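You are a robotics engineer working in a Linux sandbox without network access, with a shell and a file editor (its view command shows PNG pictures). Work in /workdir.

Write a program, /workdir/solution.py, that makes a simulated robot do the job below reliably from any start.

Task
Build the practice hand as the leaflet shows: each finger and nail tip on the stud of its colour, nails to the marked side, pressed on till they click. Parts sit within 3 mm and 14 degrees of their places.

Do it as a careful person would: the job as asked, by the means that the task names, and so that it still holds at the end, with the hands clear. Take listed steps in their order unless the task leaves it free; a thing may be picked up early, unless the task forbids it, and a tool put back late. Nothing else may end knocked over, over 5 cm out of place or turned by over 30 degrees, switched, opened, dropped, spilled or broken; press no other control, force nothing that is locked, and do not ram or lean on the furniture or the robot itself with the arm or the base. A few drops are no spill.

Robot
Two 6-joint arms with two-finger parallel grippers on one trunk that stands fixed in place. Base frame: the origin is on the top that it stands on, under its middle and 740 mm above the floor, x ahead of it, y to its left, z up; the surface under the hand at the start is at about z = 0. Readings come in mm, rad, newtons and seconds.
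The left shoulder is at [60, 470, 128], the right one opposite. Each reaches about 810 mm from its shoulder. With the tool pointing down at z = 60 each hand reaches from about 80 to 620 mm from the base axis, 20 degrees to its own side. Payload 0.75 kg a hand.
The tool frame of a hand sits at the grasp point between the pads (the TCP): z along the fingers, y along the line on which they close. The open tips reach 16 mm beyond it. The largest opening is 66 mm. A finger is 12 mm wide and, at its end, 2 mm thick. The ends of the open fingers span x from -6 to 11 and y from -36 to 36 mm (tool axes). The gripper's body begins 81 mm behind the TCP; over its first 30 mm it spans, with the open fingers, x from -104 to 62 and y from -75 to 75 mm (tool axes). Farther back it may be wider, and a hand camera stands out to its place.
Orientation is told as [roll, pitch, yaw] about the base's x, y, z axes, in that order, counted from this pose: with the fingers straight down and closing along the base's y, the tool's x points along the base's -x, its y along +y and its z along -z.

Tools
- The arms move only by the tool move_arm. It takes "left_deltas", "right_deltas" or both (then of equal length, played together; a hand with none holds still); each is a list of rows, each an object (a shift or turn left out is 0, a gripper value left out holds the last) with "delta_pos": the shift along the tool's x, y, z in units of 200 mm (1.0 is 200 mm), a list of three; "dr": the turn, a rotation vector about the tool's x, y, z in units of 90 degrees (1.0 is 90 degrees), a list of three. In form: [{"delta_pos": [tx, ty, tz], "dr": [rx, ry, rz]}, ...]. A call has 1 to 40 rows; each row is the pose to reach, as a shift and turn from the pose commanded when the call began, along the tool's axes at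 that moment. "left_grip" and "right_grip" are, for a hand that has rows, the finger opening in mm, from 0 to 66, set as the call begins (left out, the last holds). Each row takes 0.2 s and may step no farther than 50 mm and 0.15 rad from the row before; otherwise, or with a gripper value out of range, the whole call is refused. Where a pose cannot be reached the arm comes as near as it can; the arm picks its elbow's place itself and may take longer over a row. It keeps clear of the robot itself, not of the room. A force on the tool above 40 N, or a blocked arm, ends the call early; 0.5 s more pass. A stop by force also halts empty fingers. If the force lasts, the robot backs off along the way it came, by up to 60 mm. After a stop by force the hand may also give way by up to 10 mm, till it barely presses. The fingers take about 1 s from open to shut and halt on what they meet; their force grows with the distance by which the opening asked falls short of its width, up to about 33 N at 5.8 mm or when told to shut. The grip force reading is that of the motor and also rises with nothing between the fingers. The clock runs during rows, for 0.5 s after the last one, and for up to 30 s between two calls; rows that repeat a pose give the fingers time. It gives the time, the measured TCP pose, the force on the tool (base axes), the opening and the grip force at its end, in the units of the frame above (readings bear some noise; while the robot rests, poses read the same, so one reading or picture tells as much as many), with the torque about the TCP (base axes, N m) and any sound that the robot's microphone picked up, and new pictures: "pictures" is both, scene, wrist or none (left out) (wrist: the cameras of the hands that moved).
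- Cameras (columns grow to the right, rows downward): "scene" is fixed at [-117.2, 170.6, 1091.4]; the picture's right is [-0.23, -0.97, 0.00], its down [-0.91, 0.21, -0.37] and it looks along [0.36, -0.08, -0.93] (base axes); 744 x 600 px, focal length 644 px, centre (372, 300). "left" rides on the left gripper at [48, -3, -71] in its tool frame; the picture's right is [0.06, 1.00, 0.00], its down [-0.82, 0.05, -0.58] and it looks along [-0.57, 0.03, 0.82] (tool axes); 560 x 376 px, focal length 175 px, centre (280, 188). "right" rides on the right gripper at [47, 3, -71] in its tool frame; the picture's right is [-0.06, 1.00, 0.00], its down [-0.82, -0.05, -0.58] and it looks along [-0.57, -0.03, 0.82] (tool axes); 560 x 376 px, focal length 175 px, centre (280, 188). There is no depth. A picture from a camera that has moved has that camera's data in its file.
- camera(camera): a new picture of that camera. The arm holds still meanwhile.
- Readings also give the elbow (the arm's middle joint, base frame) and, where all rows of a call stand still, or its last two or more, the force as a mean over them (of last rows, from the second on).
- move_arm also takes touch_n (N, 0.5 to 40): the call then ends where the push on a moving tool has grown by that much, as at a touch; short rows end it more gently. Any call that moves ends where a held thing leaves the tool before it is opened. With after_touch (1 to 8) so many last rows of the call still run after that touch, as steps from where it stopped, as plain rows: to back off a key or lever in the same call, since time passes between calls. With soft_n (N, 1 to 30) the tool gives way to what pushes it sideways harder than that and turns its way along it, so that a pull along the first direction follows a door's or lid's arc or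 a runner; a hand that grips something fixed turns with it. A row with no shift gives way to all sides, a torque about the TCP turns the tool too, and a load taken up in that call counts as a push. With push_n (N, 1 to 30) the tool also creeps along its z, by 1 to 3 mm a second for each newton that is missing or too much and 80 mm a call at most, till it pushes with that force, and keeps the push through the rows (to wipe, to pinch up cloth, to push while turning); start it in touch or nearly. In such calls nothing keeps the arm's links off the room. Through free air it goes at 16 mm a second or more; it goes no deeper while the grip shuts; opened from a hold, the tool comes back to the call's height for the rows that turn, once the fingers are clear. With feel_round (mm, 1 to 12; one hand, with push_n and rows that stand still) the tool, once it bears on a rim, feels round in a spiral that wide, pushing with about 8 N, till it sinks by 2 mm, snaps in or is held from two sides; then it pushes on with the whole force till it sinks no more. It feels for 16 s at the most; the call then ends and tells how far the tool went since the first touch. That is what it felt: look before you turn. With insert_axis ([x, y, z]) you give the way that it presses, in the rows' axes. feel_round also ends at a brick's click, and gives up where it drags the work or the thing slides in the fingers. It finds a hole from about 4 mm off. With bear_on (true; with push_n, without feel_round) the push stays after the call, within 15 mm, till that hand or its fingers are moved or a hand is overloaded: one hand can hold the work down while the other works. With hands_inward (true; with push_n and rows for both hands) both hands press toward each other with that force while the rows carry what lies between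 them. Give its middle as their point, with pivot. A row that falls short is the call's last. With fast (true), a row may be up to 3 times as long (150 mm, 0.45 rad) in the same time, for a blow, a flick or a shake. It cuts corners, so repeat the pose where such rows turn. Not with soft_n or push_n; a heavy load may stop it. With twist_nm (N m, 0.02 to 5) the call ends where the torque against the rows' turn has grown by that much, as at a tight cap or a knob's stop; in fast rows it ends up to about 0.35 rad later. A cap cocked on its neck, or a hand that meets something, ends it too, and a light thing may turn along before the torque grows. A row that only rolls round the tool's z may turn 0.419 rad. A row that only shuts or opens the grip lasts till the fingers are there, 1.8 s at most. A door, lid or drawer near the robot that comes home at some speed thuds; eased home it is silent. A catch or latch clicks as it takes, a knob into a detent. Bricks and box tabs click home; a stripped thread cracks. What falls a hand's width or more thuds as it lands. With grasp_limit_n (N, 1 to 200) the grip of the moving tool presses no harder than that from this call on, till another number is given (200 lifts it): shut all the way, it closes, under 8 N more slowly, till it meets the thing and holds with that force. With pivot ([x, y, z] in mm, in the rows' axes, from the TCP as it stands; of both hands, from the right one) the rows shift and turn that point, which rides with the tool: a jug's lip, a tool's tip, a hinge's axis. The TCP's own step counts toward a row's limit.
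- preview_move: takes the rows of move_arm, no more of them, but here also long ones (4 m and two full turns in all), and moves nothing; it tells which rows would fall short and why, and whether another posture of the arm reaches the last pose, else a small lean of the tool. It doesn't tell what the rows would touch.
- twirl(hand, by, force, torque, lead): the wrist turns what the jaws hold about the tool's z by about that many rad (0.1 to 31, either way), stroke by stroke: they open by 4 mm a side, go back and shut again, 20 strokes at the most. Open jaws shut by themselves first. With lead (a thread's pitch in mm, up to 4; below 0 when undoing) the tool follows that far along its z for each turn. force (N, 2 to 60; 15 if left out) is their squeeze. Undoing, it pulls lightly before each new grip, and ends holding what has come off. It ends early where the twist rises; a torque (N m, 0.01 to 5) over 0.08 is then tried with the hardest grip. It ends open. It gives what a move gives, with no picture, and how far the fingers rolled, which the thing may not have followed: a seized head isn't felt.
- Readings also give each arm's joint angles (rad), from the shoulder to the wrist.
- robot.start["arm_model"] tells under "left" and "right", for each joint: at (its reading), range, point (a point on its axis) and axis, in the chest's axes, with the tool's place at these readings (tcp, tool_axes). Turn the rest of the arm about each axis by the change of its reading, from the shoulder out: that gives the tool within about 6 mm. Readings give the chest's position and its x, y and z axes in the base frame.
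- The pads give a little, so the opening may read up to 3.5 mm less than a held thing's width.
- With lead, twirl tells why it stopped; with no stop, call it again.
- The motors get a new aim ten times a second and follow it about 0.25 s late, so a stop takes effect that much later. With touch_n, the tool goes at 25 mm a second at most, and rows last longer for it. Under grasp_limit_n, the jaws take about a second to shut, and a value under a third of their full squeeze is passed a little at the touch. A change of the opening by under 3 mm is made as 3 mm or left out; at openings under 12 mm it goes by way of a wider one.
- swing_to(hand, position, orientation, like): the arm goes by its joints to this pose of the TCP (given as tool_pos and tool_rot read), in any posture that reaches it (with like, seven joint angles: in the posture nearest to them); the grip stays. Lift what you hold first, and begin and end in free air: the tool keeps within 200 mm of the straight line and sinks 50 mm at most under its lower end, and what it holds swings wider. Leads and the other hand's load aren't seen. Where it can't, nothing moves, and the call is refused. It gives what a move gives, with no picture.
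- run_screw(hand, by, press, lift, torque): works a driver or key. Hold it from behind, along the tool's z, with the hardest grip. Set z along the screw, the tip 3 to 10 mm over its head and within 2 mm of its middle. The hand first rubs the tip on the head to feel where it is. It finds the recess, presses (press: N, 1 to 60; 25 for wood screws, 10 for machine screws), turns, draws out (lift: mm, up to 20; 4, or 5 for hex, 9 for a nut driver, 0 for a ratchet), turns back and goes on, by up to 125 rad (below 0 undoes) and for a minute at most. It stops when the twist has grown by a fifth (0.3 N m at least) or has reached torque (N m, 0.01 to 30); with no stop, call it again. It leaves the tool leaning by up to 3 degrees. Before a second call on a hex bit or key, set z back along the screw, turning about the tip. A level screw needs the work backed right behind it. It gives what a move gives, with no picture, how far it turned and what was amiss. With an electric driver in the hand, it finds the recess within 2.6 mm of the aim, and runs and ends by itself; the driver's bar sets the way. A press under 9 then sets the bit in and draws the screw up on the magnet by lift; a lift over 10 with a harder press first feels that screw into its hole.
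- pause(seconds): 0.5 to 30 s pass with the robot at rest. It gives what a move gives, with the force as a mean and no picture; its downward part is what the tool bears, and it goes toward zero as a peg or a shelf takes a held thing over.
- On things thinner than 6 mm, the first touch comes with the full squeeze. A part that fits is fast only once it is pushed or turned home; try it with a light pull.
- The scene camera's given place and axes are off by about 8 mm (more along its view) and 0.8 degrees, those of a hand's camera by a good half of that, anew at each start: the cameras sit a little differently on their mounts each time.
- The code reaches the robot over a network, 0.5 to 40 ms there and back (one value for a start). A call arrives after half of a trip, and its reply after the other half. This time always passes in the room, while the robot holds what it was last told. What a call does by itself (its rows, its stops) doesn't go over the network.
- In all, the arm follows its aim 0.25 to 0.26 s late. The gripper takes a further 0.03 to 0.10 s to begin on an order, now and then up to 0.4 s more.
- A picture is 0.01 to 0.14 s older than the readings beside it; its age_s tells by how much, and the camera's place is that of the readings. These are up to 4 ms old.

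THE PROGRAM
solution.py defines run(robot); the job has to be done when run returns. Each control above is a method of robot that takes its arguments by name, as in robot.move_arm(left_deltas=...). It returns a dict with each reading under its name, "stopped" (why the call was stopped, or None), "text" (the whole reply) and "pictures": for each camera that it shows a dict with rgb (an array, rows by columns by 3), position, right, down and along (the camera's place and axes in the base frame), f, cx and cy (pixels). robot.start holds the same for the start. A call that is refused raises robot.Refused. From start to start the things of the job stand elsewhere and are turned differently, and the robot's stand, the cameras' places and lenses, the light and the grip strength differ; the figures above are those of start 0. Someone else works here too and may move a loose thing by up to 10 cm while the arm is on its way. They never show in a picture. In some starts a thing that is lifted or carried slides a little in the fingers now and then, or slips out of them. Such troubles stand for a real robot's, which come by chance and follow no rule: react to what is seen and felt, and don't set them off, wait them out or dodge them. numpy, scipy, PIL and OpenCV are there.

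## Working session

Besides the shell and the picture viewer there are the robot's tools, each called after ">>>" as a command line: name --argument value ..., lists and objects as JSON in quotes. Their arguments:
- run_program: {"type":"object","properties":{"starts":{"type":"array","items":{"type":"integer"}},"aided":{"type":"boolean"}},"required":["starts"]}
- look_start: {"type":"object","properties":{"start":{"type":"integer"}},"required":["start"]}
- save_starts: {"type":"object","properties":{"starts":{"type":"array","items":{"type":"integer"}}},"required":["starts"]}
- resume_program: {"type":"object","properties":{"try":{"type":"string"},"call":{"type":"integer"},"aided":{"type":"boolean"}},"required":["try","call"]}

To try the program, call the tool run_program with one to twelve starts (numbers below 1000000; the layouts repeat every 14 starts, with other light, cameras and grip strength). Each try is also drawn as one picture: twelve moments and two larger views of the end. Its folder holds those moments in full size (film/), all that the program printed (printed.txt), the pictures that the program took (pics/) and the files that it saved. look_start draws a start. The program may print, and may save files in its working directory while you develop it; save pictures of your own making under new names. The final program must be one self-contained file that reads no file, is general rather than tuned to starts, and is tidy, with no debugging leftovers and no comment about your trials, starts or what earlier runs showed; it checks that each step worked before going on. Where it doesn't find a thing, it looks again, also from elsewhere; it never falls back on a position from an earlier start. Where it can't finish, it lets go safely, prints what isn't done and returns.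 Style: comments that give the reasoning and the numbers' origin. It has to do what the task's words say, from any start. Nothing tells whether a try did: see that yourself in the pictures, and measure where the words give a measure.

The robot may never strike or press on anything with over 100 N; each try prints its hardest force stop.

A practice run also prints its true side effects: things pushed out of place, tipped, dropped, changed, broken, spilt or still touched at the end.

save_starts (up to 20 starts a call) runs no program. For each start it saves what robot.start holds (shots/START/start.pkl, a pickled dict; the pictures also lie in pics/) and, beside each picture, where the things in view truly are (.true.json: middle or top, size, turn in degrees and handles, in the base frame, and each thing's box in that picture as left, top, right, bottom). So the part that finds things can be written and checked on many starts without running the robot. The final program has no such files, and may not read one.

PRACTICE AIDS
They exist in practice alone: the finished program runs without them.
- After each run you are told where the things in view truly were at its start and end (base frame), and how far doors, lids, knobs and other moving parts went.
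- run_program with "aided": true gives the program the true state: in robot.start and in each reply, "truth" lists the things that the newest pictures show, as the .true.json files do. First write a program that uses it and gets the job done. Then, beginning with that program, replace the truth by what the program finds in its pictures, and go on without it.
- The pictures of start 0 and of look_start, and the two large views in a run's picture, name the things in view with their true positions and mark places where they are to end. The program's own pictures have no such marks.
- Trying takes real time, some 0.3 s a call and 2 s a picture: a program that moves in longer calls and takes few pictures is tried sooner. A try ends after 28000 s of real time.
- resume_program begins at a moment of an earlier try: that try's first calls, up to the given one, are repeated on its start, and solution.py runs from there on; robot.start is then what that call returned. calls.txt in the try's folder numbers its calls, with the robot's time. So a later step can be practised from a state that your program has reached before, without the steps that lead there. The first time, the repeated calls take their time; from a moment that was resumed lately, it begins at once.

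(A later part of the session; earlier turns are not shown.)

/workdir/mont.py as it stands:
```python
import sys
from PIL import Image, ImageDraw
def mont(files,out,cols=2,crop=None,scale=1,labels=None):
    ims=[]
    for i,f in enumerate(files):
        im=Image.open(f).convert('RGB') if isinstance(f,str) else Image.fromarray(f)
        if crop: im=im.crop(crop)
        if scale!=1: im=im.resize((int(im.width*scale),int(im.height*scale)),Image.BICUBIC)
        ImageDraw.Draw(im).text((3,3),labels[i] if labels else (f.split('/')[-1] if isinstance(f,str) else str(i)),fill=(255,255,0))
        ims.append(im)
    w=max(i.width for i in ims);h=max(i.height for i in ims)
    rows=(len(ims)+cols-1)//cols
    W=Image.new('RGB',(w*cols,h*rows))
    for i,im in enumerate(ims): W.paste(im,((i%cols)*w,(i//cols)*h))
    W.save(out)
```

```bash
cd /workdir && cat src/g_looking.py src/h_planning.py
```

```text
# --------------------------------------------------------------------------------------
# Looking
# --------------------------------------------------------------------------------------

WIDE_OPEN = 66.0
# High views for the left arm, mirrored for the right: x, y, z, yaw, lean, roll (degrees).
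# They cover its half of the table and work every joint, as the calibration needs.
SURVEY = [(220, 250, 250, 0, -10, 0), (150, 210, 240, 80, -5, 0), (60, 250, 240, 0, 0, -10),
          (170, 290, 240, -90, -5, 0), (150, 170, 240, -80, -15, 0), (170, 40, 270, -90, 0, 0),
          (190, 260, 240, -135, -35, 0), (240, 240, 250, -170, -5, 10)]
PARKED = (300, 360, 320, 0, 0, 0)


def combinations(*choices):
    """One flat array for each list of choices, running through all their combinations."""
    return [grid.ravel() for grid in np.meshgrid(*choices, indexing="ij")]


def tool_poses(positions, yaws, leans, rolls=0.0):
    """A stack of tool poses. At yaw 0 the camera looks along x; a lean above 0 lowers it."""
    yaws, leans, rolls = np.broadcast_arrays(yaws, leans, rolls)
    return (about_axis(2, yaws, positions) @ pose(rotation=POINTING_DOWN)
            @ about_axis(1, -leans, 0) @ about_axis(0, rolls, 0))


class Lookout:
    """The two arms as carriers of cameras, and the scene as they see it."""

    def __init__(self, robot):
        self.scene = Scene()
        self.arms = {hand: Arm(robot, hand) for hand in SIDE}
        self.busy, self.lost_track = None, True
        # Each look round is made from somewhat elsewhere than the one before.
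        self.shifts = itertools.cycle((0, 25, -20, 45))

    def use(self, hand):
        """An arm to work with. The other one is parked first, out of its reach."""
        if self.busy not in (None, hand):
            self.park()
        self.busy = hand
        return self.arms[hand]

    def park(self):
        if self.busy:
            self.go_near(self.arms[self.busy], PARKED)
            self.busy = None

    def go_near(self, arm, wish):
        """Goes to a pose of the SURVEY kind, or to the nearest one that is clear of the room."""
        side, room = SIDE[arm.hand], Room(self.scene)
        x, y, z, yaw, lean, roll = wish
        dx, dy, dz, more = combinations((-30, 0, 30, 60), (-60, -30, 0), (0, 30), (-12, 0, 12))
        tools = tool_poses(np.c_[x + dx, (y + dy) * side, z + dz], yaw * side * DEG,
                           (lean + more) * DEG, roll * side * DEG)
        joints = arm.calibration.joints(tools)
        best, _ = cheapest(np.sqrt(dx ** 2 + dy ** 2 + dz ** 2) / 30 + abs(more) / 12 + 0.3 * strain(joints),
                           lambda i: room.arm_crowding(arm.calibration, joints[i], WIDE_OPEN, berth=15))
        if best is None:
            raise Setback(f"the {arm.hand} arm finds no clear place")
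        arm.travel(tools[best], room, WIDE_OPEN)

    def look_at(self, arm, target, distance, zenith, azimuths=AROUND, but=None):
        """A picture of a point, from about that distance, that angle from the vertical and
        one of those bearings, as far as the room allows."""
        room, calibration = Room(self.scene), arm.calibration
        toward, steeper, farther, yaw, lean = combinations(
            azimuths[0] + np.arange(0, 360, 20) * DEG, np.array([-14, 0]) * DEG, (1, 1.25, 1.6),
            np.arange(0, 360, 20) * DEG, np.arange(-30, 46, 12.5) * DEG)
        tilt = np.maximum(zenith + steeper, 0)
        sight = np.c_[np.sin(tilt) * np.cos(toward), np.sin(tilt) * np.sin(toward), np.cos(tilt)]
        tools = tool_poses(np.zeros(3), toward + yaw, lean)
        cameras = tools @ calibration.mount
        tools[:, :3, 3] = target + (distance * farther)[:, None] * sight - cameras[:, :3, 3]
        # The point is to show near the picture's middle, above the fingers or between them.
        local = np.einsum("nij,ni->nj", cameras[:, :3, :3], -sight)
        right, down = (local[:, :2] / np.maximum(local[:, 2:], 0.1)).T
        aside = (right / 0.6) ** 2 + ((down + 0.35) / 0.32) ** 2
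        aside[(abs(right) > 0.1) & (down > 0.3 * abs(right) - 0.48)] = np.inf
        joints = calibration.joints(tools)
        costs = (np.where(aside < 2, 0.7 * aside, np.inf) + strain(joints) - 3 * steeper + 4 * (farther - 1)
                 + 3 * abs(wrap(toward[:, None] - azimuths)).min(1) + 0.4 * abs(joints - arm.joints).max(1))
        sight_room = Room(self.scene, but)

        def crowding(i):
            line = target + np.arange(14, 100, 8)[:, None] * sight[i, None]
            return (room.arm_crowding(calibration, joints[i], WIDE_OPEN, berth=8)
                    + 0.3 * np.minimum(sight_room.crowding(line, 0.0), 1))

        best, _ = cheapest(np.nan_to_num(costs, nan=np.inf, posinf=np.inf), crowding)
        if best is None:
            raise Setback(f"the {arm.hand} arm finds no place to look from")
        arm.travel(tools[best], room, WIDE_OPEN)
        return arm.look()

    def high_views(self, hand, shift=0.0):
        arm, views = self.use(hand), []
        for wish in SURVEY:
            self.go_near(arm, np.add(wish, [shift, -shift, abs(shift), 0, 0, 0]))
            views.append(arm.look())
        return views

    def low_views(self, hand):
        """Views from over each edge of a board: into the corner beside it, and slantwise
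        at the parts in its holes, whose colours hardly show from straight above."""
        arm, board, views = self.use(hand), self.scene.boards[hand], []
        for outward in (X, Y, -X, -Y):
            edge = place(board, outward * np.r_[BOARD_HALF, 0])
            try:
                views.append(self.look_at(arm, edge, 195, 12 * DEG, [bearing(board[:3, :3] @ outward)]))
            except Setback as setback:
                print(f"One view is left out: {setback}.")
        return views

    def survey(self):
        """Finds everything that is not yet built in; the first time, it calibrates the arms."""
        scene, views, first = self.scene, [], not self.scene.boards
        calibrations = {hand: arm.calibration for hand, arm in self.arms.items()}
        for shift in itertools.islice(self.shifts, 2):
            views += self.high_views("left", shift) + self.high_views("right", shift)
            if first:
                scene.boards = calibrate(calibrations, views)
            if scene.boards:
                break
        else:
            raise Setback("the parts boards are not to be seen")
        scene.fit_boards(views, 150)
        scene.leaflet, scene.stand = find_leaflet(views), scene.find_stand(views)
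        # Until the parts are found, the room has to take it that they stand anywhere.
        scene.parts_unknown = True
        try:
            views += self.low_views("right") + self.low_views("left")
        finally:
            scene.parts_unknown = False
        if first:
            scene.boards = calibrate(calibrations, views) or scene.boards
            scene.stand, scene.first_boards = scene.find_stand(views), dict(scene.boards)
        scene.find_parts(views, [part for part in scene.parts if not part.mounted], least=0.0)
        self.lost_track = False
        tell_scene(self)  #dbg

    def inspect(self, part):
        """Two close views of a loose part, from two sides, and what lies round it."""
        if part.pose is None or self.lost_track:
            self.survey()
        if part.pose is None:
            part.ruled_out.clear()
            raise Setback("it is not to be seen")
        scene, middle = self.scene, place(part.pose, part.middle)
        arm, zenith = self.use("left" if middle[1] > 0 else "right"), (50 if part.upright() else 32) * DEG
        views = [self.look_at(arm, middle, 115, zenith, but=part)]
        across = bearing(views[0].eye - middle) + np.array([110, -110, 150, -150]) * DEG
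        views.append(self.look_at(arm, middle, 115, zenith, across, part))
        scene.fit_boards(views, 5)
        scene.fit_neighbours(part, views)
        # Close up a part scores 0.5 and more; in a poor light less will have to do.
        scene.find_parts(views, [part], max(0.4 - 0.1 * part.failures, FAINT), middle)
        tell_part(self, part, 'inspect')  #dbg
        if part.pose is None:
            part.ruled_out.append(middle)
        if part.pose is None or np.linalg.norm(place(part.pose, part.middle) - middle) > 40:
            raise Setback("it is not where it was")
        part.ruled_out.clear()
        if part.upright() and not part.is_nail:
            self.find_nail_side(arm, part, views)

    def find_nail_side(self, arm, part, views):
        """Turns an upright finger's pose to its creases, walking round it till they face the camera."""
        middle, votes = place(part.pose, part.middle), [self.scene.crease_votes(part, view) for view in views]
        for _ in range(4):
            side, share = nail_side(np.sum(votes, 0))
            faced = min(abs(wrap(bearing(view.eye - middle) - side)) for view in views)
            say('creases', round(side / DEG), round(share, 2), round(faced / DEG))  #dbg
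            if share > 0.5 and faced < 50 * DEG:
                break
            views.append(self.look_at(arm, middle, 105, 52 * DEG, [side], part))
            votes.append(self.scene.crease_votes(part, views[-1]))
        side, share = nail_side(np.sum(votes, 0))
        if share < 0.3:
            raise Setback("its creases are not to be seen")
        part.pose = flat_pose(*part.pose[:2, 3], side + np.pi / 2, part.pose[2, 3])
        tell_part(self, part, 'creased')  #dbg


# --------------------------------------------------------------------------------------
# Choosing how to take a part and where to put it
# --------------------------------------------------------------------------------------

# The grasp is the tool's pose in the part's frame; the opening is that on the way in.
Plan = collections.namedtuple("Plan", "arm grasp opening cost")
# A board is slid by the shut fingertips, from one tool pose to another; it ends at the last pose.
Slide = collections.namedtuple("Slide", "arm side start end board")
RELEASE_GAP = 7.0  # by how much the jaws open beyond a part that they leave on the stand
# Angles between the tool and a lying part's axis (above 0: the camera ends up below).
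# With the first kind, the gripper clears the table both before and after the part is raised.
RAISING_LEANS = (45, 52, 60, -38, -45)
LIFTING_LEANS = (75, 90, 105, 120, -60, -75, -90, -105, -120)


def grasp_poses(heights, yaws, leans, reaches=None):
    """Tool poses in a part's frame. The pinch lies on the part's axis at that height, or
    is set back so that the tips' foremost corner just reaches so far past the axis."""
    tools = tool_poses(np.zeros(3), yaws, leans)
    tools[:, :3, 3] = np.outer(heights, UP) - tools[:, :3, :3] @ PINCH
    if reaches is not None:
        corner = TIP_CORNERS[0] - PINCH
        beyond = corner[2] * abs(np.sin(leans)) + corner[0] * abs(np.cos(leans)) - reaches
        tools[:, :3, 3] -= (np.sign(leans) * beyond)[:, None] * np.c_[np.cos(yaws), np.sin(yaws), 0 * yaws]
    return tools


def side_grasps(part, heights, rolls, leans, reaches):
    """Grasps from above on a lying part; a roll turns them about its axis."""
    upward = bearing(part.pose[2, :3])
    return grasp_poses(heights, upward + rolls + np.pi * (leans > 0), leans, reaches)


def endwise(grasp):
    """Whether a grasp closes along the part's axis."""
    return abs(grasp[2, 1]) > 0.7


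def withdrawn(tools, distance):
    """The tools drawn back by the steepest way that keeps a part midway between the jaws."""
    closing = tools[..., :3, 1]
    up = UP - closing * closing[..., 2:]
    return shifted(tools, distance * up / np.linalg.norm(up, axis=-1, keepdims=True))


def headroom(part, upright):
    """How far the jaws have to rise from a grasp to be well clear of the part."""
    return part.length if upright else 2 * part.radius + 12


def best_choice(costs, stations):
    """The best index (or None) and its cost. Each station is (arm, room, tool poses, openings): for a
    choice to do, its pose has to be in reach and clear at every station."""
    joints = [arm.calibration.joints(tools) for arm, _, tools, _ in stations]

    def crowding(batch):
        worst = np.zeros(len(batch))
        for q, (arm, room, _, openings) in zip(joints, stations):
            i = batch[(left := worst < 1)]
            if len(i):
                worst[left] = np.maximum(worst[left], room.arm_crowding(
                    arm.calibration, q[i], np.broadcast_to(openings, len(q))[i]))
        return worst

    return cheapest(costs + np.max([strain(q) for q in joints], 0), crowding)


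class Planner:
    """The choices for one part in the scene as it now stands."""

    def __init__(self, scene, part, arms=()):
        # After failures the costs are shaken up, so that the same thing is not tried again.
        self.failures, self.chance = part.failures, np.random.default_rng(part.failures)
        self.scene, self.part, self.room = scene, part, Room(scene, part)
        self.arms = sorted(arms, key=lambda arm: -SIDE[arm.hand] * part.pose[1, 3])  # the nearer one first

    def visit(self, arm, tools, openings, upright):
        """The stations of going down to tool poses and up again."""
        rise = headroom(self.part, upright)
        return [(arm, self.room, withdrawn(tools, share * rise), openings) for share in (0, 0.5, 1)]

    def choose(self, grasps, costs, openings, here=True, seat=False):
        """The best of the grasps for where the part is, for its seat, or for both."""
        part = self.part
        costs = costs + self.chance.uniform(0, self.failures, len(costs))
        for arm in self.arms:
            stations = self.visit(arm, part.pose @ grasps, openings, part.upright()) if here else []
            if seat:
                stations += self.visit(arm, self.scene.stand @ part.seat @ grasps, 2 * part.radius + RELEASE_GAP, True)
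            best, cost = best_choice(costs, stations)
            if best is not None:
                return Plan(arm, grasps[best], openings[best], cost)
        return None

    def for_seat(self, here=True):
        """A grasp of an upright part that also serves to press it on.

        It is low, since a part that is pinched high up keels over under the push, and it
        closes about across the row of studs, where the neighbours leave room. A slight
        lean gives the camera a better view of the part.
        """
        low = 11.0 if self.part.is_nail else 13.0
        height, half, skew, lean, gap = combinations(
            (0, 1.5, 3), (0, np.pi), np.array([0, -12, 12, -24, 24]) * DEG, np.arange(-30, 31, 6) * DEG, (14, 9))
        costs = height / 3 + abs(skew) / (20 * DEG) + ((lean - 5 * DEG) / (15 * DEG)) ** 2 + 14 / gap
        return self.choose(grasp_poses(low + height, half + skew, lean), costs, 2 * self.part.radius + gap, here, True)

    def for_carrying(self):
        """Any grasp of an upright part."""
        height, yaw, lean, gap = combinations(
            (13, 16), np.arange(0, 360, 15) * DEG, np.arange(-40, 41, 10) * DEG, (14, 9))
        return self.choose(grasp_poses(height, yaw, lean), (lean / (25 * DEG)) ** 2 + 14 / gap,
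                           2 * self.part.radius + gap)

    def for_lying(self, leans):
        """A grasp of a lying part, with one of these angles between the tool and its axis."""
        part = self.part
        # A nail tip is only round below its dome; a finger is held near its middle.
        middle = 12.0 if part.is_nail else 0.45 * part.length
        aside, roll, lean, reach, gap = combinations(
            (0, -2, 2) if part.is_nail else (0, -5, 5), np.array([0, -12, 12, -24, 24]) * DEG,
            np.array(leans) * DEG, (5.5, 4.5, 3.5, 2.5), (14, 9, 6))
        costs = 0.4 * (aside != 0) + abs(roll) / (25 * DEG) + (5.5 - reach) / 1.2 + 14 / gap
        return self.choose(side_grasps(part, middle + aside, roll, lean, reach), costs, 2 * part.radius + gap)

    def for_ends(self):
        """A grasp of a lying part by its two ends, for where its sides leave no room."""
        part = self.part
        lean, flip, aside, deeper = combinations(
            np.arange(-40, 41, 8) * DEG, (1, -1), (0, -2, 2, -4, 4), (2, 1, 0, -1))
        grasps = about_axis(2, bearing(part.pose[2, :3]) + lean, part.middle) @ about_axis(0, flip * np.pi / 2, 0)
        grasps = grasps @ pose(rotation=turn(-np.pi / 2 * Y)) @ about_axis(2, 0 * lean, np.c_[aside, 0 * aside, deeper] - PINCH)
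        opening = min(part.length + 14, WIDE_OPEN)
        costs = abs(lean) / (25 * DEG) + (aside / 2.5) ** 2 + (2 - deeper) / 2 + 14 / (opening - part.length)
        return self.choose(grasps, costs, np.full(len(costs), opening))

    def for_moving(self):
        """The best grasp to move the part by, or None; and whether it lets it be set upright."""
        if self.part.upright():
            return self.for_carrying(), True
        plans = [self.for_lying(RAISING_LEANS)]
        if plans[0] is None or plans[0].cost > 5:
            # To lay it elsewhere first takes one more round, which is worth it in a tight spot.
            plans += [plan._replace(cost=plan.cost + 3)
                      for plan in (self.for_lying(LIFTING_LEANS), self.for_ends()) if plan]
        best = min(filter(None, plans), key=lambda plan: plan.cost, default=None)
        return best, best is plans[0]

    def for_board(self, gain=17.0):
        """How to slide the board beside the part that far from it, or None. The fingertips
        pull it by an empty hole or push on its edge."""
        scene, middle = self.scene, place(self.part.pose, self.part.middle)
        side = "left" if middle[1] > 0 else "right"
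        board, room = scene.boards[side], Room(scene, side)
        local = place(inverse(board), middle)[:2]
        beyond = abs(local) - BOARD_HALF
        if not 0 < beyond.max() < 36:
            return None
        inward = -np.sign(local) * (beyond == beyond.max())
        pushes = [(np.r_[hole, HOLE_FLOOR], turn(swing * DEG * UP)[:2, :2] @ inward)
                  for hole in BOARD_HOLES for swing in (0, 25, -25)]
        pushes += [(np.r_[BOARD_HALF * (share * inward[::-1] - inward) - 16 * inward, 8.0], inward)
                   for share in np.linspace(-0.9, 0.9, 10)]
        slides, costs = [], []
        for tip, way in pushes:
            # Friction spread evenly under the board makes it shift with the force, and turn
            # with the force's moment over the square of its radius of gyration.
            lever, squared = np.array([-tip[1], tip[0]]), BOARD_HALF @ BOARD_HALF / 3
            shift = np.linalg.solve(np.eye(2) + np.outer(lever, lever) / squared, way)
            spin = lever @ shift / squared
            length = gain / max(inward @ (shift + spin * np.array([-local[1], local[0]])), 0.1)
            moved = board @ flat_pose(*length * shift, length * spin)
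            # The fingertips go some 6 mm before they bear on the wood.
            slides.append([place(board, tip), place(board, tip + np.r_[(length + 6) * way, 0]), moved])
            costs.append(length / 10 + self.disturbance(side, moved) + 0.5 * (tip[2] < HOLE_FLOOR)
                         + self.chance.uniform(0, self.failures))
        k, yaw, lean = combinations(range(len(slides)), np.arange(0, 360, 30) * DEG, np.array([0, -18, 18]) * DEG)
        tools = tool_poses(np.zeros(3), yaw, lean)
        tip = place(tools, TIP_CORNERS.mean(0))
        starts, ends = (shifted(tools, np.array([slide[i] for slide in slides])[k] - tip) for i in (0, 1))
        arm = next(arm for arm in self.arms if arm.hand == side)
        best, _ = best_choice(np.array(costs)[k] + abs(lean) / (18 * DEG), [
            (arm, room, shifted(at, height * UP), 0.0) for at in (starts, ends) for height in (0, 30)])
        return None if best is None else Slide(arm, side, starts[best], ends[best], slides[k[best]][2])

    def disturbance(self, side, board):
        """A cost for a board's new pose. It has to stay well within the 50 mm and 30 degrees
        that the task allows, and must not shove a part into a corner."""
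        scene, away = self.scene, inverse(self.scene.first_boards[side]) @ board
        shift, spin = np.linalg.norm(away[:3, 3]), abs(bearing(away[:3, 0]))
        outline, cost = Solid(board, BOARD_HALF, (-99, 99), 1), shift / 15 + spin / (5 * DEG)
        fixed = ((np.zeros(3), 48), (SHOULDER[side] * [1, 1, 0], 98), (scene.stand[:3, 3], STAND_RADIUS))
        if shift > 38 or spin > 15 * DEG or min(outline.distance(at) - radius for at, radius in fixed) < 5:
            return np.inf
        for part in scene.loose():
            middle = place(part.pose, part.middle)
            if middle[2] < BOARD_TOP and outline.distance(middle) < part.radius and part is not self.part:
                cost += 2 + 6 * (np.linalg.norm((middle - SHOULDER[side])[:2]) < 175)
        return cost

    def resting_place(self, arm, upright, after):
        """A free place to stand or lay the held part, where the next plan can take it up."""
        part, scene, grasp = self.part, self.scene, inverse(arm.held)
        x, y = combinations(np.arange(16, 380, 18), np.arange(-380, 381, 18))
        spots = np.c_[x, y, 0 * x].astype(float)
        spots[:, 2] = scene.surface(spots)
        extent, edge = part.radius if upright else part.length / 2, scene.beyond_boards(spots)
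        holes = np.linalg.norm((spots[:, None] - scene.holes())[..., :2], axis=-1).min(1)
        # The arm is most at ease, from all sides, about 380 mm from its shoulder.
        costs = (((np.linalg.norm((spots - SHOULDER[arm.hand])[:, :2], axis=1) - 380) / 70) ** 2
                 + np.linalg.norm(spots - arm.tool[:3, 3], axis=1) / 200 + (edge > 0))
        for other in scene.loose():
            costs += np.maximum(90 - np.linalg.norm(spots - place(other.pose, other.middle), axis=1), 0) / 15
        good = np.flatnonzero(((edge < -extent - 8) | (edge > extent + 30)) & (holes > HOLE_RADIUS + part.radius + 5)
                              & (self.room.free_space(spots + 60 * UP) > 35))
        k, yaw = combinations(good[np.argsort(costs[good])[:70]], np.arange(0, 360, 15) * DEG)
        # A part is laid down with the gripper straight above it.
        attitude = pose() if upright else pose((-part.length / 2, 0, part.radius - 0.7), turn(np.pi / 2 * Y)
                                               @ turn(-bearing(grasp[:3, 2]) * UP))
        places = about_axis(2, yaw, spots[k]) @ attitude
        stations = self.visit(arm, places @ grasp, min(arm.opening + 16, WIDE_OPEN), upright)
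        if after:
            stations += self.visit(after.arm, places @ after.grasp, after.opening, upright)
        elif not upright:
            raising = grasp_poses(*np.array([[part.length / 2], [bearing(grasp[:3, 2])], [60 * DEG], [3.0]]))
            stations += self.visit(arm, places @ raising, 2 * part.radius + 14, False)
        best, _ = best_choice(costs[k], stations)
        return None if best is None else places[best]
```

```bash
cd /workdir && cat src/i_building.py dbg.py dev.py
```

```text
# --------------------------------------------------------------------------------------
# Building
# --------------------------------------------------------------------------------------

PRESS, FIRM_PRESS = 15.0, 24.0  # N; most parts click home under the first
ROUNDS = 12  # looks at a part before it is put off; one that lies in a corner takes four
TIGHT = 7.0  # a grasp that costs more than this grazes something


class Builder(Lookout):

    def __init__(self, robot):
        super().__init__(robot)
        self.taken = (None, None)  # the part that was picked up last, and from where

    def build(self):
        """Mounts the parts in the leaflet's order. One that was put off is tried once more."""
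        for part in 2 * self.scene.parts:
            if pkey(part) not in G.get('only', pkey(part)): continue  #dbg
            for _ in range(ROUNDS):
                if part.mounted or part.is_nail and not self.finger_for(part).mounted:
                    break
                if self.scene.stand is not None: snapshot(self, 'inspect', part)  #dbg
                try:
                    self.inspect(part)
                    self.advance(part)
                except (Setback, ValueError, cv2.error) as setback:
                    if not isinstance(setback, Setback): say(traceback.format_exc())  #dbg
                    print(f"The {part.name}: {setback}.")
                    part.failures += 1
                    give_up(self)  #dbg
                    self.recover()
        self.park()

    def finger_for(self, nail):
        return next(part for part in self.scene.parts if part.colour == nail.colour)

    def advance(self, part):
        """Takes a part one step on: out of a corner, onto its foot, or onto its stud."""
        planner = Planner(self.scene, part, self.arms.values())
        if part.upright() and (plan := planner.for_seat()):
            self.pick(plan, part)
            return self.mount(plan.arm, part)
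        after = planner.for_seat(here=False)
        if after is None:
            raise Setback("its stud is out of reach")
        if self.move(planner, after):
            return
        # It may be a neighbour that is in the way; failing that, the board goes farther off.
        middle = place(part.pose, part.middle)
        gaps = {other: np.linalg.norm(place(other.pose, other.middle) - middle) for other in self.scene.loose()}
        for other in sorted(gaps, key=gaps.get)[1:]:
            if gaps[other] < 85 and self.move(Planner(self.scene, other, self.arms.values())):
                return
        if not (slide := planner.for_board()):
            raise Setback("there is no way to take hold of it")
        self.slide_board(slide)

    def move(self, planner, after=None):
        """Puts a part in a free place, or slides the board off it. False if neither helps."""
        part, (plan, upright) = planner.part, planner.for_moving()
        say('move', pkey(part), plan and round(plan.cost, 1), upright)  #dbg
        if (plan is None or plan.cost > TIGHT) and (slide := planner.for_board()):
            eased = copy.copy(self.scene)
            eased.boards = {**eased.boards, slide.side: slide.board}
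            better, _ = Planner(eased, part, self.arms.values()).for_moving()
            say('eased', better and round(better.cost, 1))  #dbg
            if better and (plan is None or better.cost < plan.cost - 2):
                self.slide_board(slide)
                return True
        if plan:
            self.pick(plan, part)
            self.set_down(plan.arm, part, upright, after if upright else None)
        return plan is not None

    def slide_board(self, slide):
        """Slides a board with the shut fingertips, and looks where things have ended up."""
        scene, arm = self.scene, self.use(slide.arm.hand)
        TAG[0] = 'slide'; say('slide', place(slide.start, PINCH), place(slide.end, PINCH))  #dbg
        arm.travel(shifted(slide.start, 30 * UP), Room(scene), 0)
        arm.line(shifted(slide.start, 15 * UP))
        arm.settle(shifted(slide.start, 15 * UP))
        arm.line(slide.start, step=5)
        arm.settle(slide.start, tolerance=1.5)
        say('in', place(arm.tool, PINCH) - place(slide.start, PINCH), arm.reply[arm.hand + '_force'])  #dbg
        arm.line(slide.end, step=5)
        say('slid', place(arm.tool, PINCH) - place(slide.end, PINCH), arm.reply[arm.hand + '_force'])  #dbg
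        arm.line(shifted(blend(slide.end, slide.start, 0.3), 30 * UP))
        riding = slide.board @ inverse(scene.boards[slide.side])
        near = [part for part in scene.loose() if part.pose[1, 3] * SIDE[slide.side] > 0]
        for part in near:
            if scene.beyond_boards(place(part.pose, part.middle)) < 0:
                part.pose = riding @ part.pose
        scene.boards[slide.side] = slide.board
        views = self.low_views(slide.side)
        scene.fit_boards(views, 40)
        for part in near:
            fit = scene.fit_part(part, views, part.pose, spread=8.0)
            part.pose = fit.pose if fit.score > FAINT else part.pose
        tell_board(self, slide)  #dbg

    def go_down(self, plan, part):
        """Brings the open jaws down round a part, by a last look from just above it."""
        arm, rise = self.use(plan.arm.hand), headroom(part, part.upright())
        tell_plan(plan, part)  #dbg
        arm.travel(withdrawn(part.pose @ plan.grasp, rise), Room(self.scene), plan.opening)
        fit = self.scene.fit_level(part, arm.look())
        moved = np.linalg.norm(place(fit.pose, part.middle) - place(part.pose, part.middle))
        say('hover', round(fit.score, 2), place(fit.pose, part.middle) - place(part.pose, part.middle))  #dbg
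        if fit.score < FAINT or moved > 5:
            raise Setback("it is not where it was")
        part.pose = fit.pose
        tell_part(self, part, 'hover')  #dbg
        tool = part.pose @ plan.grasp
        arm.line(withdrawn(tool, rise - 10))
        arm.settle(withdrawn(tool, rise - 10))
        return arm, tool

    def pick(self, plan, part):
        TAG[0] = 'pick ' + pkey(part)  #dbg
        arm, tool = self.go_down(plan, part)
        arm.line(tool, step=8)
        say('down', place(arm.tool, PINCH) - place(tool, PINCH), arm.reply[arm.hand + '_force'])  #dbg
        if np.linalg.norm(place(arm.tool, PINCH) - place(tool, PINCH)) > 6:
            raise Setback("the jaws did not get down round it")
        arm.settle(tool)
        say('at grasp', place(arm.tool, PINCH) - place(tool, PINCH), arm.reply[arm.hand + '_force'])  #dbg
        # The pads give by about 2 mm. End to end, they may meet a nail tip's dome or its point.
        if endwise(plan.grasp):
            arm.grip(0, squeeze=10)
            least, most, middle = part.length - (18 if part.is_nail else 5), part.length + 2, part.middle
        else:
            arm.grip(0)
            least, most, middle = 2 * part.radius - 5.5, 2 * part.radius + 1, place(plan.grasp, PINCH)[2] * UP
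        say('width', arm.opening, least, most)  #dbg
        if not least < arm.opening < most:
            raise Setback(f"the jaws shut to {arm.opening:.0f} mm, not on it")
        # The jaws have set the part midway between them, and square to them.
        held = inverse(arm.tool) @ part.pose
        middle, square = place(held, middle), turn(np.cross(held[:3, 2], plan.grasp[2, :3]) * [1, 0, 1])
        rise, part.pose, self.taken = headroom(part, part.upright()), None, (part, part.pose)
        arm.hold(part, pose(middle * [1, 0, 1], square) @ pose(-middle) @ held)
        arm.line(withdrawn(arm.tool, max(rise, 40)))

    def look_in_hand(self, arm, part):
        """A picture that tells how the held part sits; the part is then blanked out of it."""
        view = arm.look()
        fit = fit_held(part, view, arm.held)
        tell_held(self, arm, part, fit)  #dbg
        if arm.opening < part.radius:
            raise Setback("it has slipped out")
        if fit.score > FAINT:
            arm.hold(part, fit.pose)
        hide(view, place(view.tool @ arm.held, part.shape.corners))
        return view

    def set_down(self, arm, part, upright, after=None):
        TAG[0] = 'set ' + pkey(part)  #dbg
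        target = Planner(self.scene, part).resting_place(arm, upright, after)
        if target is None:
            raise Setback("there is no place to set it down")
        self.lower(arm, part, target)

    def lower(self, arm, part, target):
        upright = part.upright(target)
        say('target', target[:3, 3])  #dbg
        arm.travel(shifted(target @ inverse(arm.held), 30 * UP), Room(self.scene))
        if upright:
            self.look_in_hand(arm, part)
        tool = target @ inverse(arm.held)
        arm.line(shifted(tool, 5 * UP))
        arm.settle(shifted(tool, 5 * UP), arm.held[:3, 3])
        # The arm is soft: aimed a little too deep, it sets the part down with a few newtons.
        arm.line(shifted(tool, -1.5 * UP), step=3)
        say('down', place(arm.tool, arm.held[:3, 3]) - target[:3, 3], arm.reply[arm.hand + '_force'])  #dbg
        arm.release(arm.opening + 16)
        part.pose = target
        arm.line(withdrawn(arm.tool, headroom(part, upright)))

    def mount(self, arm, part):
        """Carries the held part to its stud and presses it on."""
        snapshot(self, 'mount', part)  #dbg
        arm.clicked = False
        for _ in range(2):
            self.press(arm, part, self.sight_seat(arm, part))
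            if arm.clicked:
                break
            arm.take_aim()
            arm.line(shifted(arm.tool, 25 * UP))
        else:
            raise Setback("it did not click home")
        part.mounted = True
        arm.release(2 * part.radius + RELEASE_GAP)
        arm.take_aim()
        arm.line(withdrawn(arm.tool, part.length + 10))
        tell_mounted(self, arm, part)  #dbg

    def sight_seat(self, arm, part):
        """The seat's pose, seen from either side of the row so that the held part hides little."""
        scene, views = self.scene, []
        for side in (30, -30):
            home, room = scene.stand @ part.seat @ inverse(arm.held), Room(scene)
            height, share, back = combinations(np.arange(35, 130, 10), (1, 0.6, 0.3), (0, 15, 30))
            inward = heading(bearing(SHOULDER[arm.hand] - home[:3, 3]))
            tools = shifted(np.array([home] * len(height)), np.outer(height, UP)
                            + np.outer(side * share, home[:3, 1]) + np.outer(back, inward))
            joints = arm.calibration.joints(tools)
            best, _ = cheapest(height / 30 + 4 * (1 - share) + back / 15 + strain(joints),
                               lambda i: room.arm_crowding(arm.calibration, joints[i], arm.opening, arm.load, 6))
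            if best is not None:
                arm.travel(tools[best], room)
                views.append(self.look_in_hand(arm, part))
        fit = scene.fit_stand(views, scene.stand) if views else Fit(None, 0.0, -1.0)
        tell_stand(self, fit)  #dbg
        if fit.score < FAINT:
            self.lost_track = True
            raise Setback("the stand is not where it was")
        scene.stand = fit.pose
        seat = scene.fit_seat(part, views)
        say('seat', (inverse(scene.stand @ part.seat) @ seat)[:3, 3])  #dbg
        stations = Planner(scene, part).visit(arm, (seat @ inverse(arm.held))[None], arm.opening + 2, True)
        if best_choice(np.zeros(1), stations)[0] is None:
            raise Setback("it has shifted too far in the jaws")
        return seat

    def press(self, arm, part, seat):
        """Sets the held part over its stud, feels it on and works it home."""
        seat = seat @ flat_pose(0, 0, G.get('spoil', {}).pop(pkey(part), 0) * DEG)  #dbg
        home, foot = seat @ inverse(arm.held), arm.held[:3, 3]
        over = shifted(home, (place(arm.tool, foot) - seat[:3, 3])[2] * UP)
        arm.line(over)
        arm.settle(over, foot, 1.5)
        above = shifted(home, (STUD_HEIGHT + 3) * UP)
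        arm.line(above, step=8)
        arm.settle(above, foot, 0.6)
        tell_seat(self, arm, part, seat, 'above')  #dbg
        down = (-arm.aim[2, :3]).tolist()
        arm.send([arm.aim] * 3, push_n=PRESS, feel_round=4, insert_axis=down)
        tell_seat(self, arm, part, seat, 'pressed')  #dbg
        # A part that is turned by 10 degrees binds on the stud's flat, so it is twisted to and
        # fro under a firmer push, in small steps lest the stand be turned after the click.
        for twist in np.array([0, 8, 8, -24, -8, -8, 48]) * DEG:
            if arm.clicked or np.linalg.norm((place(arm.tool, foot) - seat[:3, 3])[:2]) > 8:
                break
            twisted = arm.aim @ arm.held @ flat_pose(0, 0, twist) @ inverse(arm.held)
            arm.send([twisted] * 3, push_n=FIRM_PRESS, insert_axis=down)
            tell_seat(self, arm, part, seat, 'twisted')  #dbg

    def recover(self):
        """After a setback the hand sets down what it still holds, and backs away."""
        TAG[0] = 'recover'  #dbg
        arm, (part, origin) = self.arms[self.busy or "left"], self.taken
        ways = [lambda: self.set_down(arm, part, True), lambda: self.set_down(arm, part, False),
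                lambda: self.lower(arm, part, origin)]
        for way in ways:
            if arm.held is not None and arm.opening > part.radius:
                try:
                    arm.take_aim()
                    return way()
                except Setback as setback:
                    print(f"While setting the {part.name} down: {setback}.")
        try:
            arm.take_aim()
            arm.release(max(arm.opening, 24))
            arm.line(withdrawn(arm.tool, 40))
        except Setback as setback:
            print(f"While backing away: {setback}.")


def run(robot):
    Builder(robot).build()
import pickle, time as _time, base64, traceback
LOG=[]; T0=_time.time(); TAG=['']; SNAP={}; G={'base':0,'W':np.eye(4),'truth':{}}
np.set_printoptions(precision=1,suppress=True,linewidth=200)
import builtins
_F=open('dbg.txt','w',buffering=1)
def say(*a): builtins.print('#%d'%(len(LOG)+G['base']),*a,file=_F)
def print(*a):
    say('!!',*a)
    if str(a[0]).startswith(('END','GAVE')) or 'File' in str(a[0]): builtins.print(*a)
SZ={(20,40):'Fr',(17,54):'Fy',(18,63):'Fg',(17,58):'Fb',(15,44):'Fp',(18,42):'Nr',(16,38):'Ny',(17,40):'Ng',(16,37):'Nb',(14,35):'Np'}
def tkey(t):
    if 'size' not in t: return None
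    k=SZ.get((t['size'][0],t['size'][2]))
    if k: return k
    if 'board' in t['name']: return 'BL' if t['centre'][1]>0 else 'BR'
    if t['name']=='practice hand stand': return 'S'
    if t['name']=='practice hand leaflet': return 'L'
def pkey(p): return ('N' if p.is_nail else 'F')+p.colour[0]
def note_call(arm,options):
    r=arm.reply; h=arm.hand
    o={k:v for k,v in r.items() if k not in('text',)}
    o.update(real=_time.time()-T0,cpu=_time.process_time(),hand=h,tag=TAG[0],aim=arm.aim.copy(),known=arm.aim_known,lead=arm.lead.copy(),held=arm.held,options={k:v for k,v in options.items() if 'deltas' not in k},rows=len(options[h+'_deltas']))
    LOG.append(o)
    if _time.time()-T0>G.get('maxtime',4500) and arm.held is None: raise KeyboardInterrupt
    for t in r.get('truth') or []: G['truth'][tkey(t)]=t
    extra=[l for l in r['text'].split('\n') if not l.startswith(('left_','right_','chest','time')) and 'joints allow' not in l and l.strip() and 'picture' not in l and 'stops so far' not in l]
    if extra: say('   >>',h,' | '.join(extra).replace('the %s tool went since the first touch'%h,'went').replace('; the commanded pose is now the measured one','').replace('it sank and bears again, or is held from two sides','sank').replace('(%s hand)'%h,'')[:200])
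def vs_truth(p,T):
    t=G['truth'].get(pkey(p))
    if T is None: return 'NONE'+(' true %s'%t['centre'] if t else '')
    c=place(T,p.middle); tilt=np.degrees(np.arccos(np.clip(T[2,2],-1,1))); s='%s tilt %.0f'%(c.round(0),tilt)
    if t:
        s+=' ERR %s tilt %.0f'%(c-place(G['W'],t['centre']),tilt-t['tilt'])
        if t['tilt']<20: s+=' yaw %.0f'%(wrap(bearing(T[:3,0])-t['yaw']*DEG-bearing(G['W'][:3,0]))/DEG)
    return s
def tell_scene(job):
    sc=job.scene; T=G['truth']
    if 'BL' in T and 'BR' in T and 'Wset' not in G:
        a=np.array([T['BL']['centre'],T['BR']['centre']])*[1,1,0]; b=np.array([sc.boards[h][:3,3] for h in SIDE])
        R=turn((bearing(b[0]-b[1])-bearing(a[0]-a[1]))*UP); G['W']=pose(b.mean(0)-R@a.mean(0),R); G['Wset']=1
    say('SURVEY t=%d'%(_time.time()-T0),'stand',stand_err(sc.stand))
    for p in sc.parts:
        if not p.mounted: say('  ',pkey(p),'%.2f'%getattr(p,'score',-1),vs_truth(p,p.pose))
def stand_err(S):
    t=G['truth'].get('S'); s='%s %.1f'%(S[:3,3],bearing(S[:3,0])/DEG)
    if t: D=inverse(G['W']@flat_pose(*t['centre'][:2],t['yaw']*DEG)@pose(7*X))@S; s+=' ERR %s %.1f'%(D[:3,3],bearing(D[:3,0])/DEG)
    return s
def tell_part(job,p,what): say(what,pkey(p),'%.2f'%getattr(p,'score',-1),vs_truth(p,p.pose))
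def tell_plan(pl,p):
    g=pl.grasp; T=p.pose@g
    say('plan %s lean %.0f pinch %s open+%.0f roll %.0f'%(pl.arm.hand,np.degrees(np.arctan2(-g[2,0],-g[2,2])),place(g,PINCH),pl.opening-2*p.radius,np.degrees(np.arcsin(T[2,1]))))
def tell_held(job,arm,p,fit):
    D=inverse(arm.held)@fit.pose
    say('held %.2f w %.1f foot %s turn %s'%(fit.score,arm.opening,(fit.pose-arm.held)[:3,3],turn_vector(fit.pose[:3,:3]@arm.held[:3,:3].T)/DEG),vs_truth(p,arm.tool@fit.pose).split('ERR')[-1] if G['truth'] else '')
def tell_stand(job,fit):
    if fit.pose is not None: D=inverse(job.scene.stand)@fit.pose; say('stand %.2f moved %s %.1f'%(fit.score,D[:3,3],bearing(D[:3,0])/DEG),stand_err(fit.pose))
def tell_seat(job,arm,p,seat,what):
    D=inverse(seat)@arm.tool@arm.held; t=G['truth'].get(pkey(p)); S=G['truth'].get('S'); s=''
    if t and S: s='TRUE %s tilt %d yaw %d'%(place(inverse(flat_pose(*S['centre'][:2],S['yaw']*DEG)@pose(7*X)@p.seat),t['centre'])-p.middle,t['tilt'],wrap((t['yaw']-S['yaw'])*DEG)/DEG)
    say(what,D[:3,3],turn_vector(D)/DEG,'F',np.array(arm.reply[arm.hand+'_force']),'t=%.0f'%arm.reply['time'],s)
def tell_mounted(job,arm,p):
    arm.look(); t=G['truth'].get(pkey(p)); S=G['truth'].get('S'); s=''
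    if t and S: s='TRUE %s tilt %d yaw %d'%(place(inverse(flat_pose(*S['centre'][:2],S['yaw']*DEG)@pose(7*X)@p.seat),t['centre'])-p.middle,t['tilt'],wrap((t['yaw']-S['yaw'])*DEG)/DEG)
    say('MOUNTED',pkey(p),s,'real t=%d'%(_time.time()-T0))
def tell_board(job,sl):
    b=job.scene.boards[sl.side]; t=G['truth'].get('B'+sl.side[0].upper()); D=inverse(sl.board)@b; A=inverse(job.scene.first_boards[sl.side])@b
    say('board off plan',D[:2,3],'%.1f'%(bearing(D[:3,0])/DEG),'total',A[:2,3],'%.1f'%(bearing(A[:3,0])/DEG),'ERR',(b[:3,3]-place(G['W'],t['centre']))[:2] if t else '')
def give_up(job):
    if sum(p.failures for p in job.scene.parts)>G.get('maxfail',12) or len(LOG)>1800: raise KeyboardInterrupt
def state_of(job):
    sc=job.scene
    return dict(arms={h:(a.calibration.given_mount,a.calibration.scaled,a.calibration.table_chroma,a.aim,a.aim_known,a.lead,a.held,a.load) for h,a in job.arms.items()},busy=job.busy,
        scene=(dict(sc.boards),sc.stand,sc.leaflet,[(p.pose,p.mounted) for p in sc.parts]),first=dict(sc.first_boards),G=dict(G,truth=dict(G['truth'])))
def snapshot(job,what,part):
    n=len(LOG)+G['base']; SNAP[n]=dict(state_of(job),what=what,part=job.scene.parts.index(part)); TAG[0]=what+' '+pkey(part); say('==',TAG[0])
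def restore(job,st):
    for h,a in job.arms.items():
        m,x,t,a.aim,a.aim_known,a.lead,a.held,a.load=st['arms'][h]; a.calibration=Calibration(h,m); a.calibration.set(x); a.calibration.table_chroma=t
    job.busy=st['busy']; sc=job.scene; sc.boards,sc.stand,sc.leaflet,P=st['scene']; G.update(st['G'])
    for p,(T,m) in zip(sc.parts,P): p.pose,p.mounted=T,m
    sc.first_boards=st.get('first') or dict(sc.boards); job.lost_track=False
def save_log(job):
    c={h:(a.calibration.given_mount,a.calibration.scaled,a.calibration.table_chroma) for h,a in job.arms.items()}
    pickle.dump((LOG,c,job.scene.boards),open('log.pkl','wb')); pickle.dump((SNAP,G['base']),open('snap.pkl','wb'))
def dev_run(robot,state=None,base=0,only=None,first=None):
    if state:
        for h in SIDE: robot.start['pictures'].setdefault(h,dict(position=[0,0,0],right=[1,0,0],down=[0,1,0],along=[0,0,1]))
    job=Builder(robot)
    for t in robot.start.get('truth') or []: G['truth'][tkey(t)]=t
    try:
        if state:
            st=pickle.loads(base64.b64decode(state)); restore(job,st); G['base']=base; part=job.scene.parts[st['part']]
            job.taken=(part,None)
            if first and first(job,part): return
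            if st['what']=='mount':
                try: job.mount(job.arms[job.busy],part)
                except Setback as e: print(e); job.recover()
        if only is not None: G['only']=only
        job.build()
    except KeyboardInterrupt: print('GAVE UP')
    except BaseException: print(traceback.format_exc()[-900:])
    finally: save_log(job); print('END calls',len(LOG),'real %d cpu %d'%(_time.time()-T0,_time.process_time()),'mounted',sum(p.mounted for p in job.scene.parts),'failures',sum(p.failures for p in job.scene.parts))
def run(robot): dev_run(robot)
import glob,pickle,time,json,sys
exec(compile(''.join(open(f).read() for f in sorted(glob.glob('/workdir/src/*.py'))),'SRC','exec'))
from mont import mont
np.set_printoptions(precision=2,suppress=True,linewidth=200)
def load_survey(path):
    L=[o for o in pickle.load(open(path,'rb')) if 'scene' not in o['pictures']]
    cal={}
    for h in SIDE:
        M=[inverse(read_tool(o,h))@read_camera(o['pictures'][h]) for o in L if h in o['pictures']]
        cal[h]=Calibration(h,pose(np.mean([m[:3,3] for m in M],0),Rotation.from_matrix([m[:3,:3] for m in M]).mean().as_matrix()))
    return L,cal,[View(cal[list(o['pictures'])[0]],o) for o in L]
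def cached(s):
    c,B=pickle.load(open(f'/workdir/cache_cal{s}.pkl','rb')); cal={}
    for h,(m,x,t) in c.items(): cal[h]=Calibration(h,m); cal[h].set(x); cal[h].table_chroma=t
    return cal,B
def views_of(path,cal):
    V=[]
    for o in pickle.load(open(path,'rb')):
        h=list(o['pictures'])[0]
        if h in SIDE: V.append(View(cal[h],o)); V[-1].truth=o.get('truth',[]); V[-1].tag=o.get('tag')
    return V
def crop(im,u,v,r,s,gain=1.0):
    M=np.array([[s,0,s*(r-u+.5)-.5],[0,s,s*(r-v+.5)-.5]],float)
    return np.clip(cv2.warpAffine(im,M,(int(2*r*s),int(2*r*s)),flags=cv2.INTER_CUBIC)*float(gain),0,255).astype(np.uint8)
def overlay(m,T,views,size=150):
    out=[]
    for w,v in zip(m.windows,views):
        im=np.clip(sample(v.rgb,w.pixels)*1.2,0,255).astype(np.uint8); d=w.draw(m.shape,T)
        S=2; im=cv2.resize(im,None,fx=S,fy=S,interpolation=cv2.INTER_CUBIC); d=cv2.resize(d,None,fx=S,fy=S)
        for c,col in((1,(255,255,255)),(0,(0,255,255))):
            cv2.drawContours(im,cv2.findContours((d[...,c]>.5).astype(np.uint8),cv2.RETR_LIST,cv2.CHAIN_APPROX_NONE)[0],-1,col,1)
        se=cv2.resize((np.dstack([w.seen[...,0],w.seen[...,1]*.6,(1-w.known[...,1]).clip(0,1)])*255).astype(np.uint8),None,fx=S,fy=S)
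        out.append(cv2.resize(np.vstack([im,se]),(size,2*size),interpolation=cv2.INTER_AREA))
    return out
def load_run(path):
    L,c,B=pickle.load(open(path+'/log.pkl','rb')); cal={}
    for h,(m,x,t) in c.items(): cal[h]=Calibration(h,m); cal[h].set(x); cal[h].table_chroma=t
    V=[]
    for i,o in enumerate(L):
        if o['hand'] in o.get('pictures',{}):
            v=View(cal[o['hand']],o); v.truth=o.get('truth',[]); v.tag=o['tag']; v.n=i+1; V.append(v)
    return L,cal,B,V
from mklay import key as tkey
def pkey(p): return ('N' if p.is_nail else 'F')+p.colour[0]
class Run:
    """A logged try; calls are numbered as in dbg.txt."""
    def __init__(s,name):
        s.d=f'/workdir/runs/{name}'; s.name=name; s.L,c,s.B=pickle.load(open(s.d+'/slim.pkl','rb')); s.SN,s.base=pickle.load(open(s.d+'/snap.pkl','rb')); s.cal={}
        for h,(m,x,t) in c.items(): s.cal[h]=Calibration(h,m); s.cal[h].set(x); s.cal[h].table_chroma=t
        s.W=list(s.SN.values())[0]['G']['W'] if s.SN else np.eye(4)
        s.pics=[i+1+s.base for i,o in enumerate(s.L) if o['hand'] in o.get('pictures',{})]
    def o(s,n): return s.L[n-1-s.base]
    def view(s,n):
        o=s.o(n); h=o['hand']; p=dict(o['pictures'][h],rgb=cv2.imread(f'{s.d}/v/{n-s.base}_{h}.png')[...,::-1].copy())
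        v=View(s.cal[h],dict(o,pictures={h:p})); v.n=n; v.truth={tkey(t):t for t in o.get('truth') or []}; v.held=o['held']; v.tag=o['tag']; return v
    def scene(s,n):
        st=s.SN[max(k for k in s.SN if k<=n)]; sc=Scene(); sc.boards,sc.stand,sc.leaflet,P=st['scene']; sc.first_boards=st['first']
        for p,(T,m) in zip(sc.parts,P): p.pose,p.mounted=T,m
        return sc,sc.parts[st['part']]
    def stand(s,v): t=v.truth['S']; return s.W@flat_pose(*t['centre'][:2],t['yaw']*DEG)@pose(7*X)
    def arm(s,n,hand=None):
        o=s.o(n); a=Arm.__new__(Arm); a.hand=hand or o['hand']; a.reply=o; a.calibration=s.cal[a.hand]; a.aim=o['aim']; a.aim_known=True; a.lead=o['lead']; a.held=None; a.load=np.zeros((0,4)); return a
RUNS19=['019_start%d'%s for s in (14,16,19,20,22,23,25)]
```

```bash
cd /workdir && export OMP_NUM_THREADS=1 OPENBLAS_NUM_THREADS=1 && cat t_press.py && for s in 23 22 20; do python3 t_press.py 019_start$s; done
```

```text
import sys,re,glob
for d in sorted(glob.glob('runs/%s_start*'%sys.argv[1])):
    try: L=open(d+'/dbg.txt').read().split('\n')
    except OSError: continue
    part=None; out=None
    for i,l in enumerate(L):
        m=re.match(r'#\d+ == mount (\w+)',l)
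        if m: part=m[1]
        if ' stand ' in l and 'moved' in l: st=l
        if ' above ' in l:
            n=l.split()[0]; tr=l.split('TRUE')[-1] if 'TRUE' in l else ''; res=[]; j=i+1
            while j<len(L) and ('>>' in L[j] or 'pressed' in L[j] or 'twisted' in L[j]):
                if 'snap' in L[j]: res.append('SNAP')
                elif '>>' not in L[j]:
                    z=re.findall(r'\[([^\]]*)\]',L[j]); res.append('%s/%s'%(z[0].split()[-1],z[-1].split()[-1] if 'TRUE' in L[j] else ''))
                j+=1
            print(d[-2:],n,part,'bel',re.findall(r'\[([^\]]*)\]',l)[0],'| true',tr,'| st',st.split()[2],st.split('ERR')[-1] if 'ERR' in st else '','|',' '.join(res[:6]))
```

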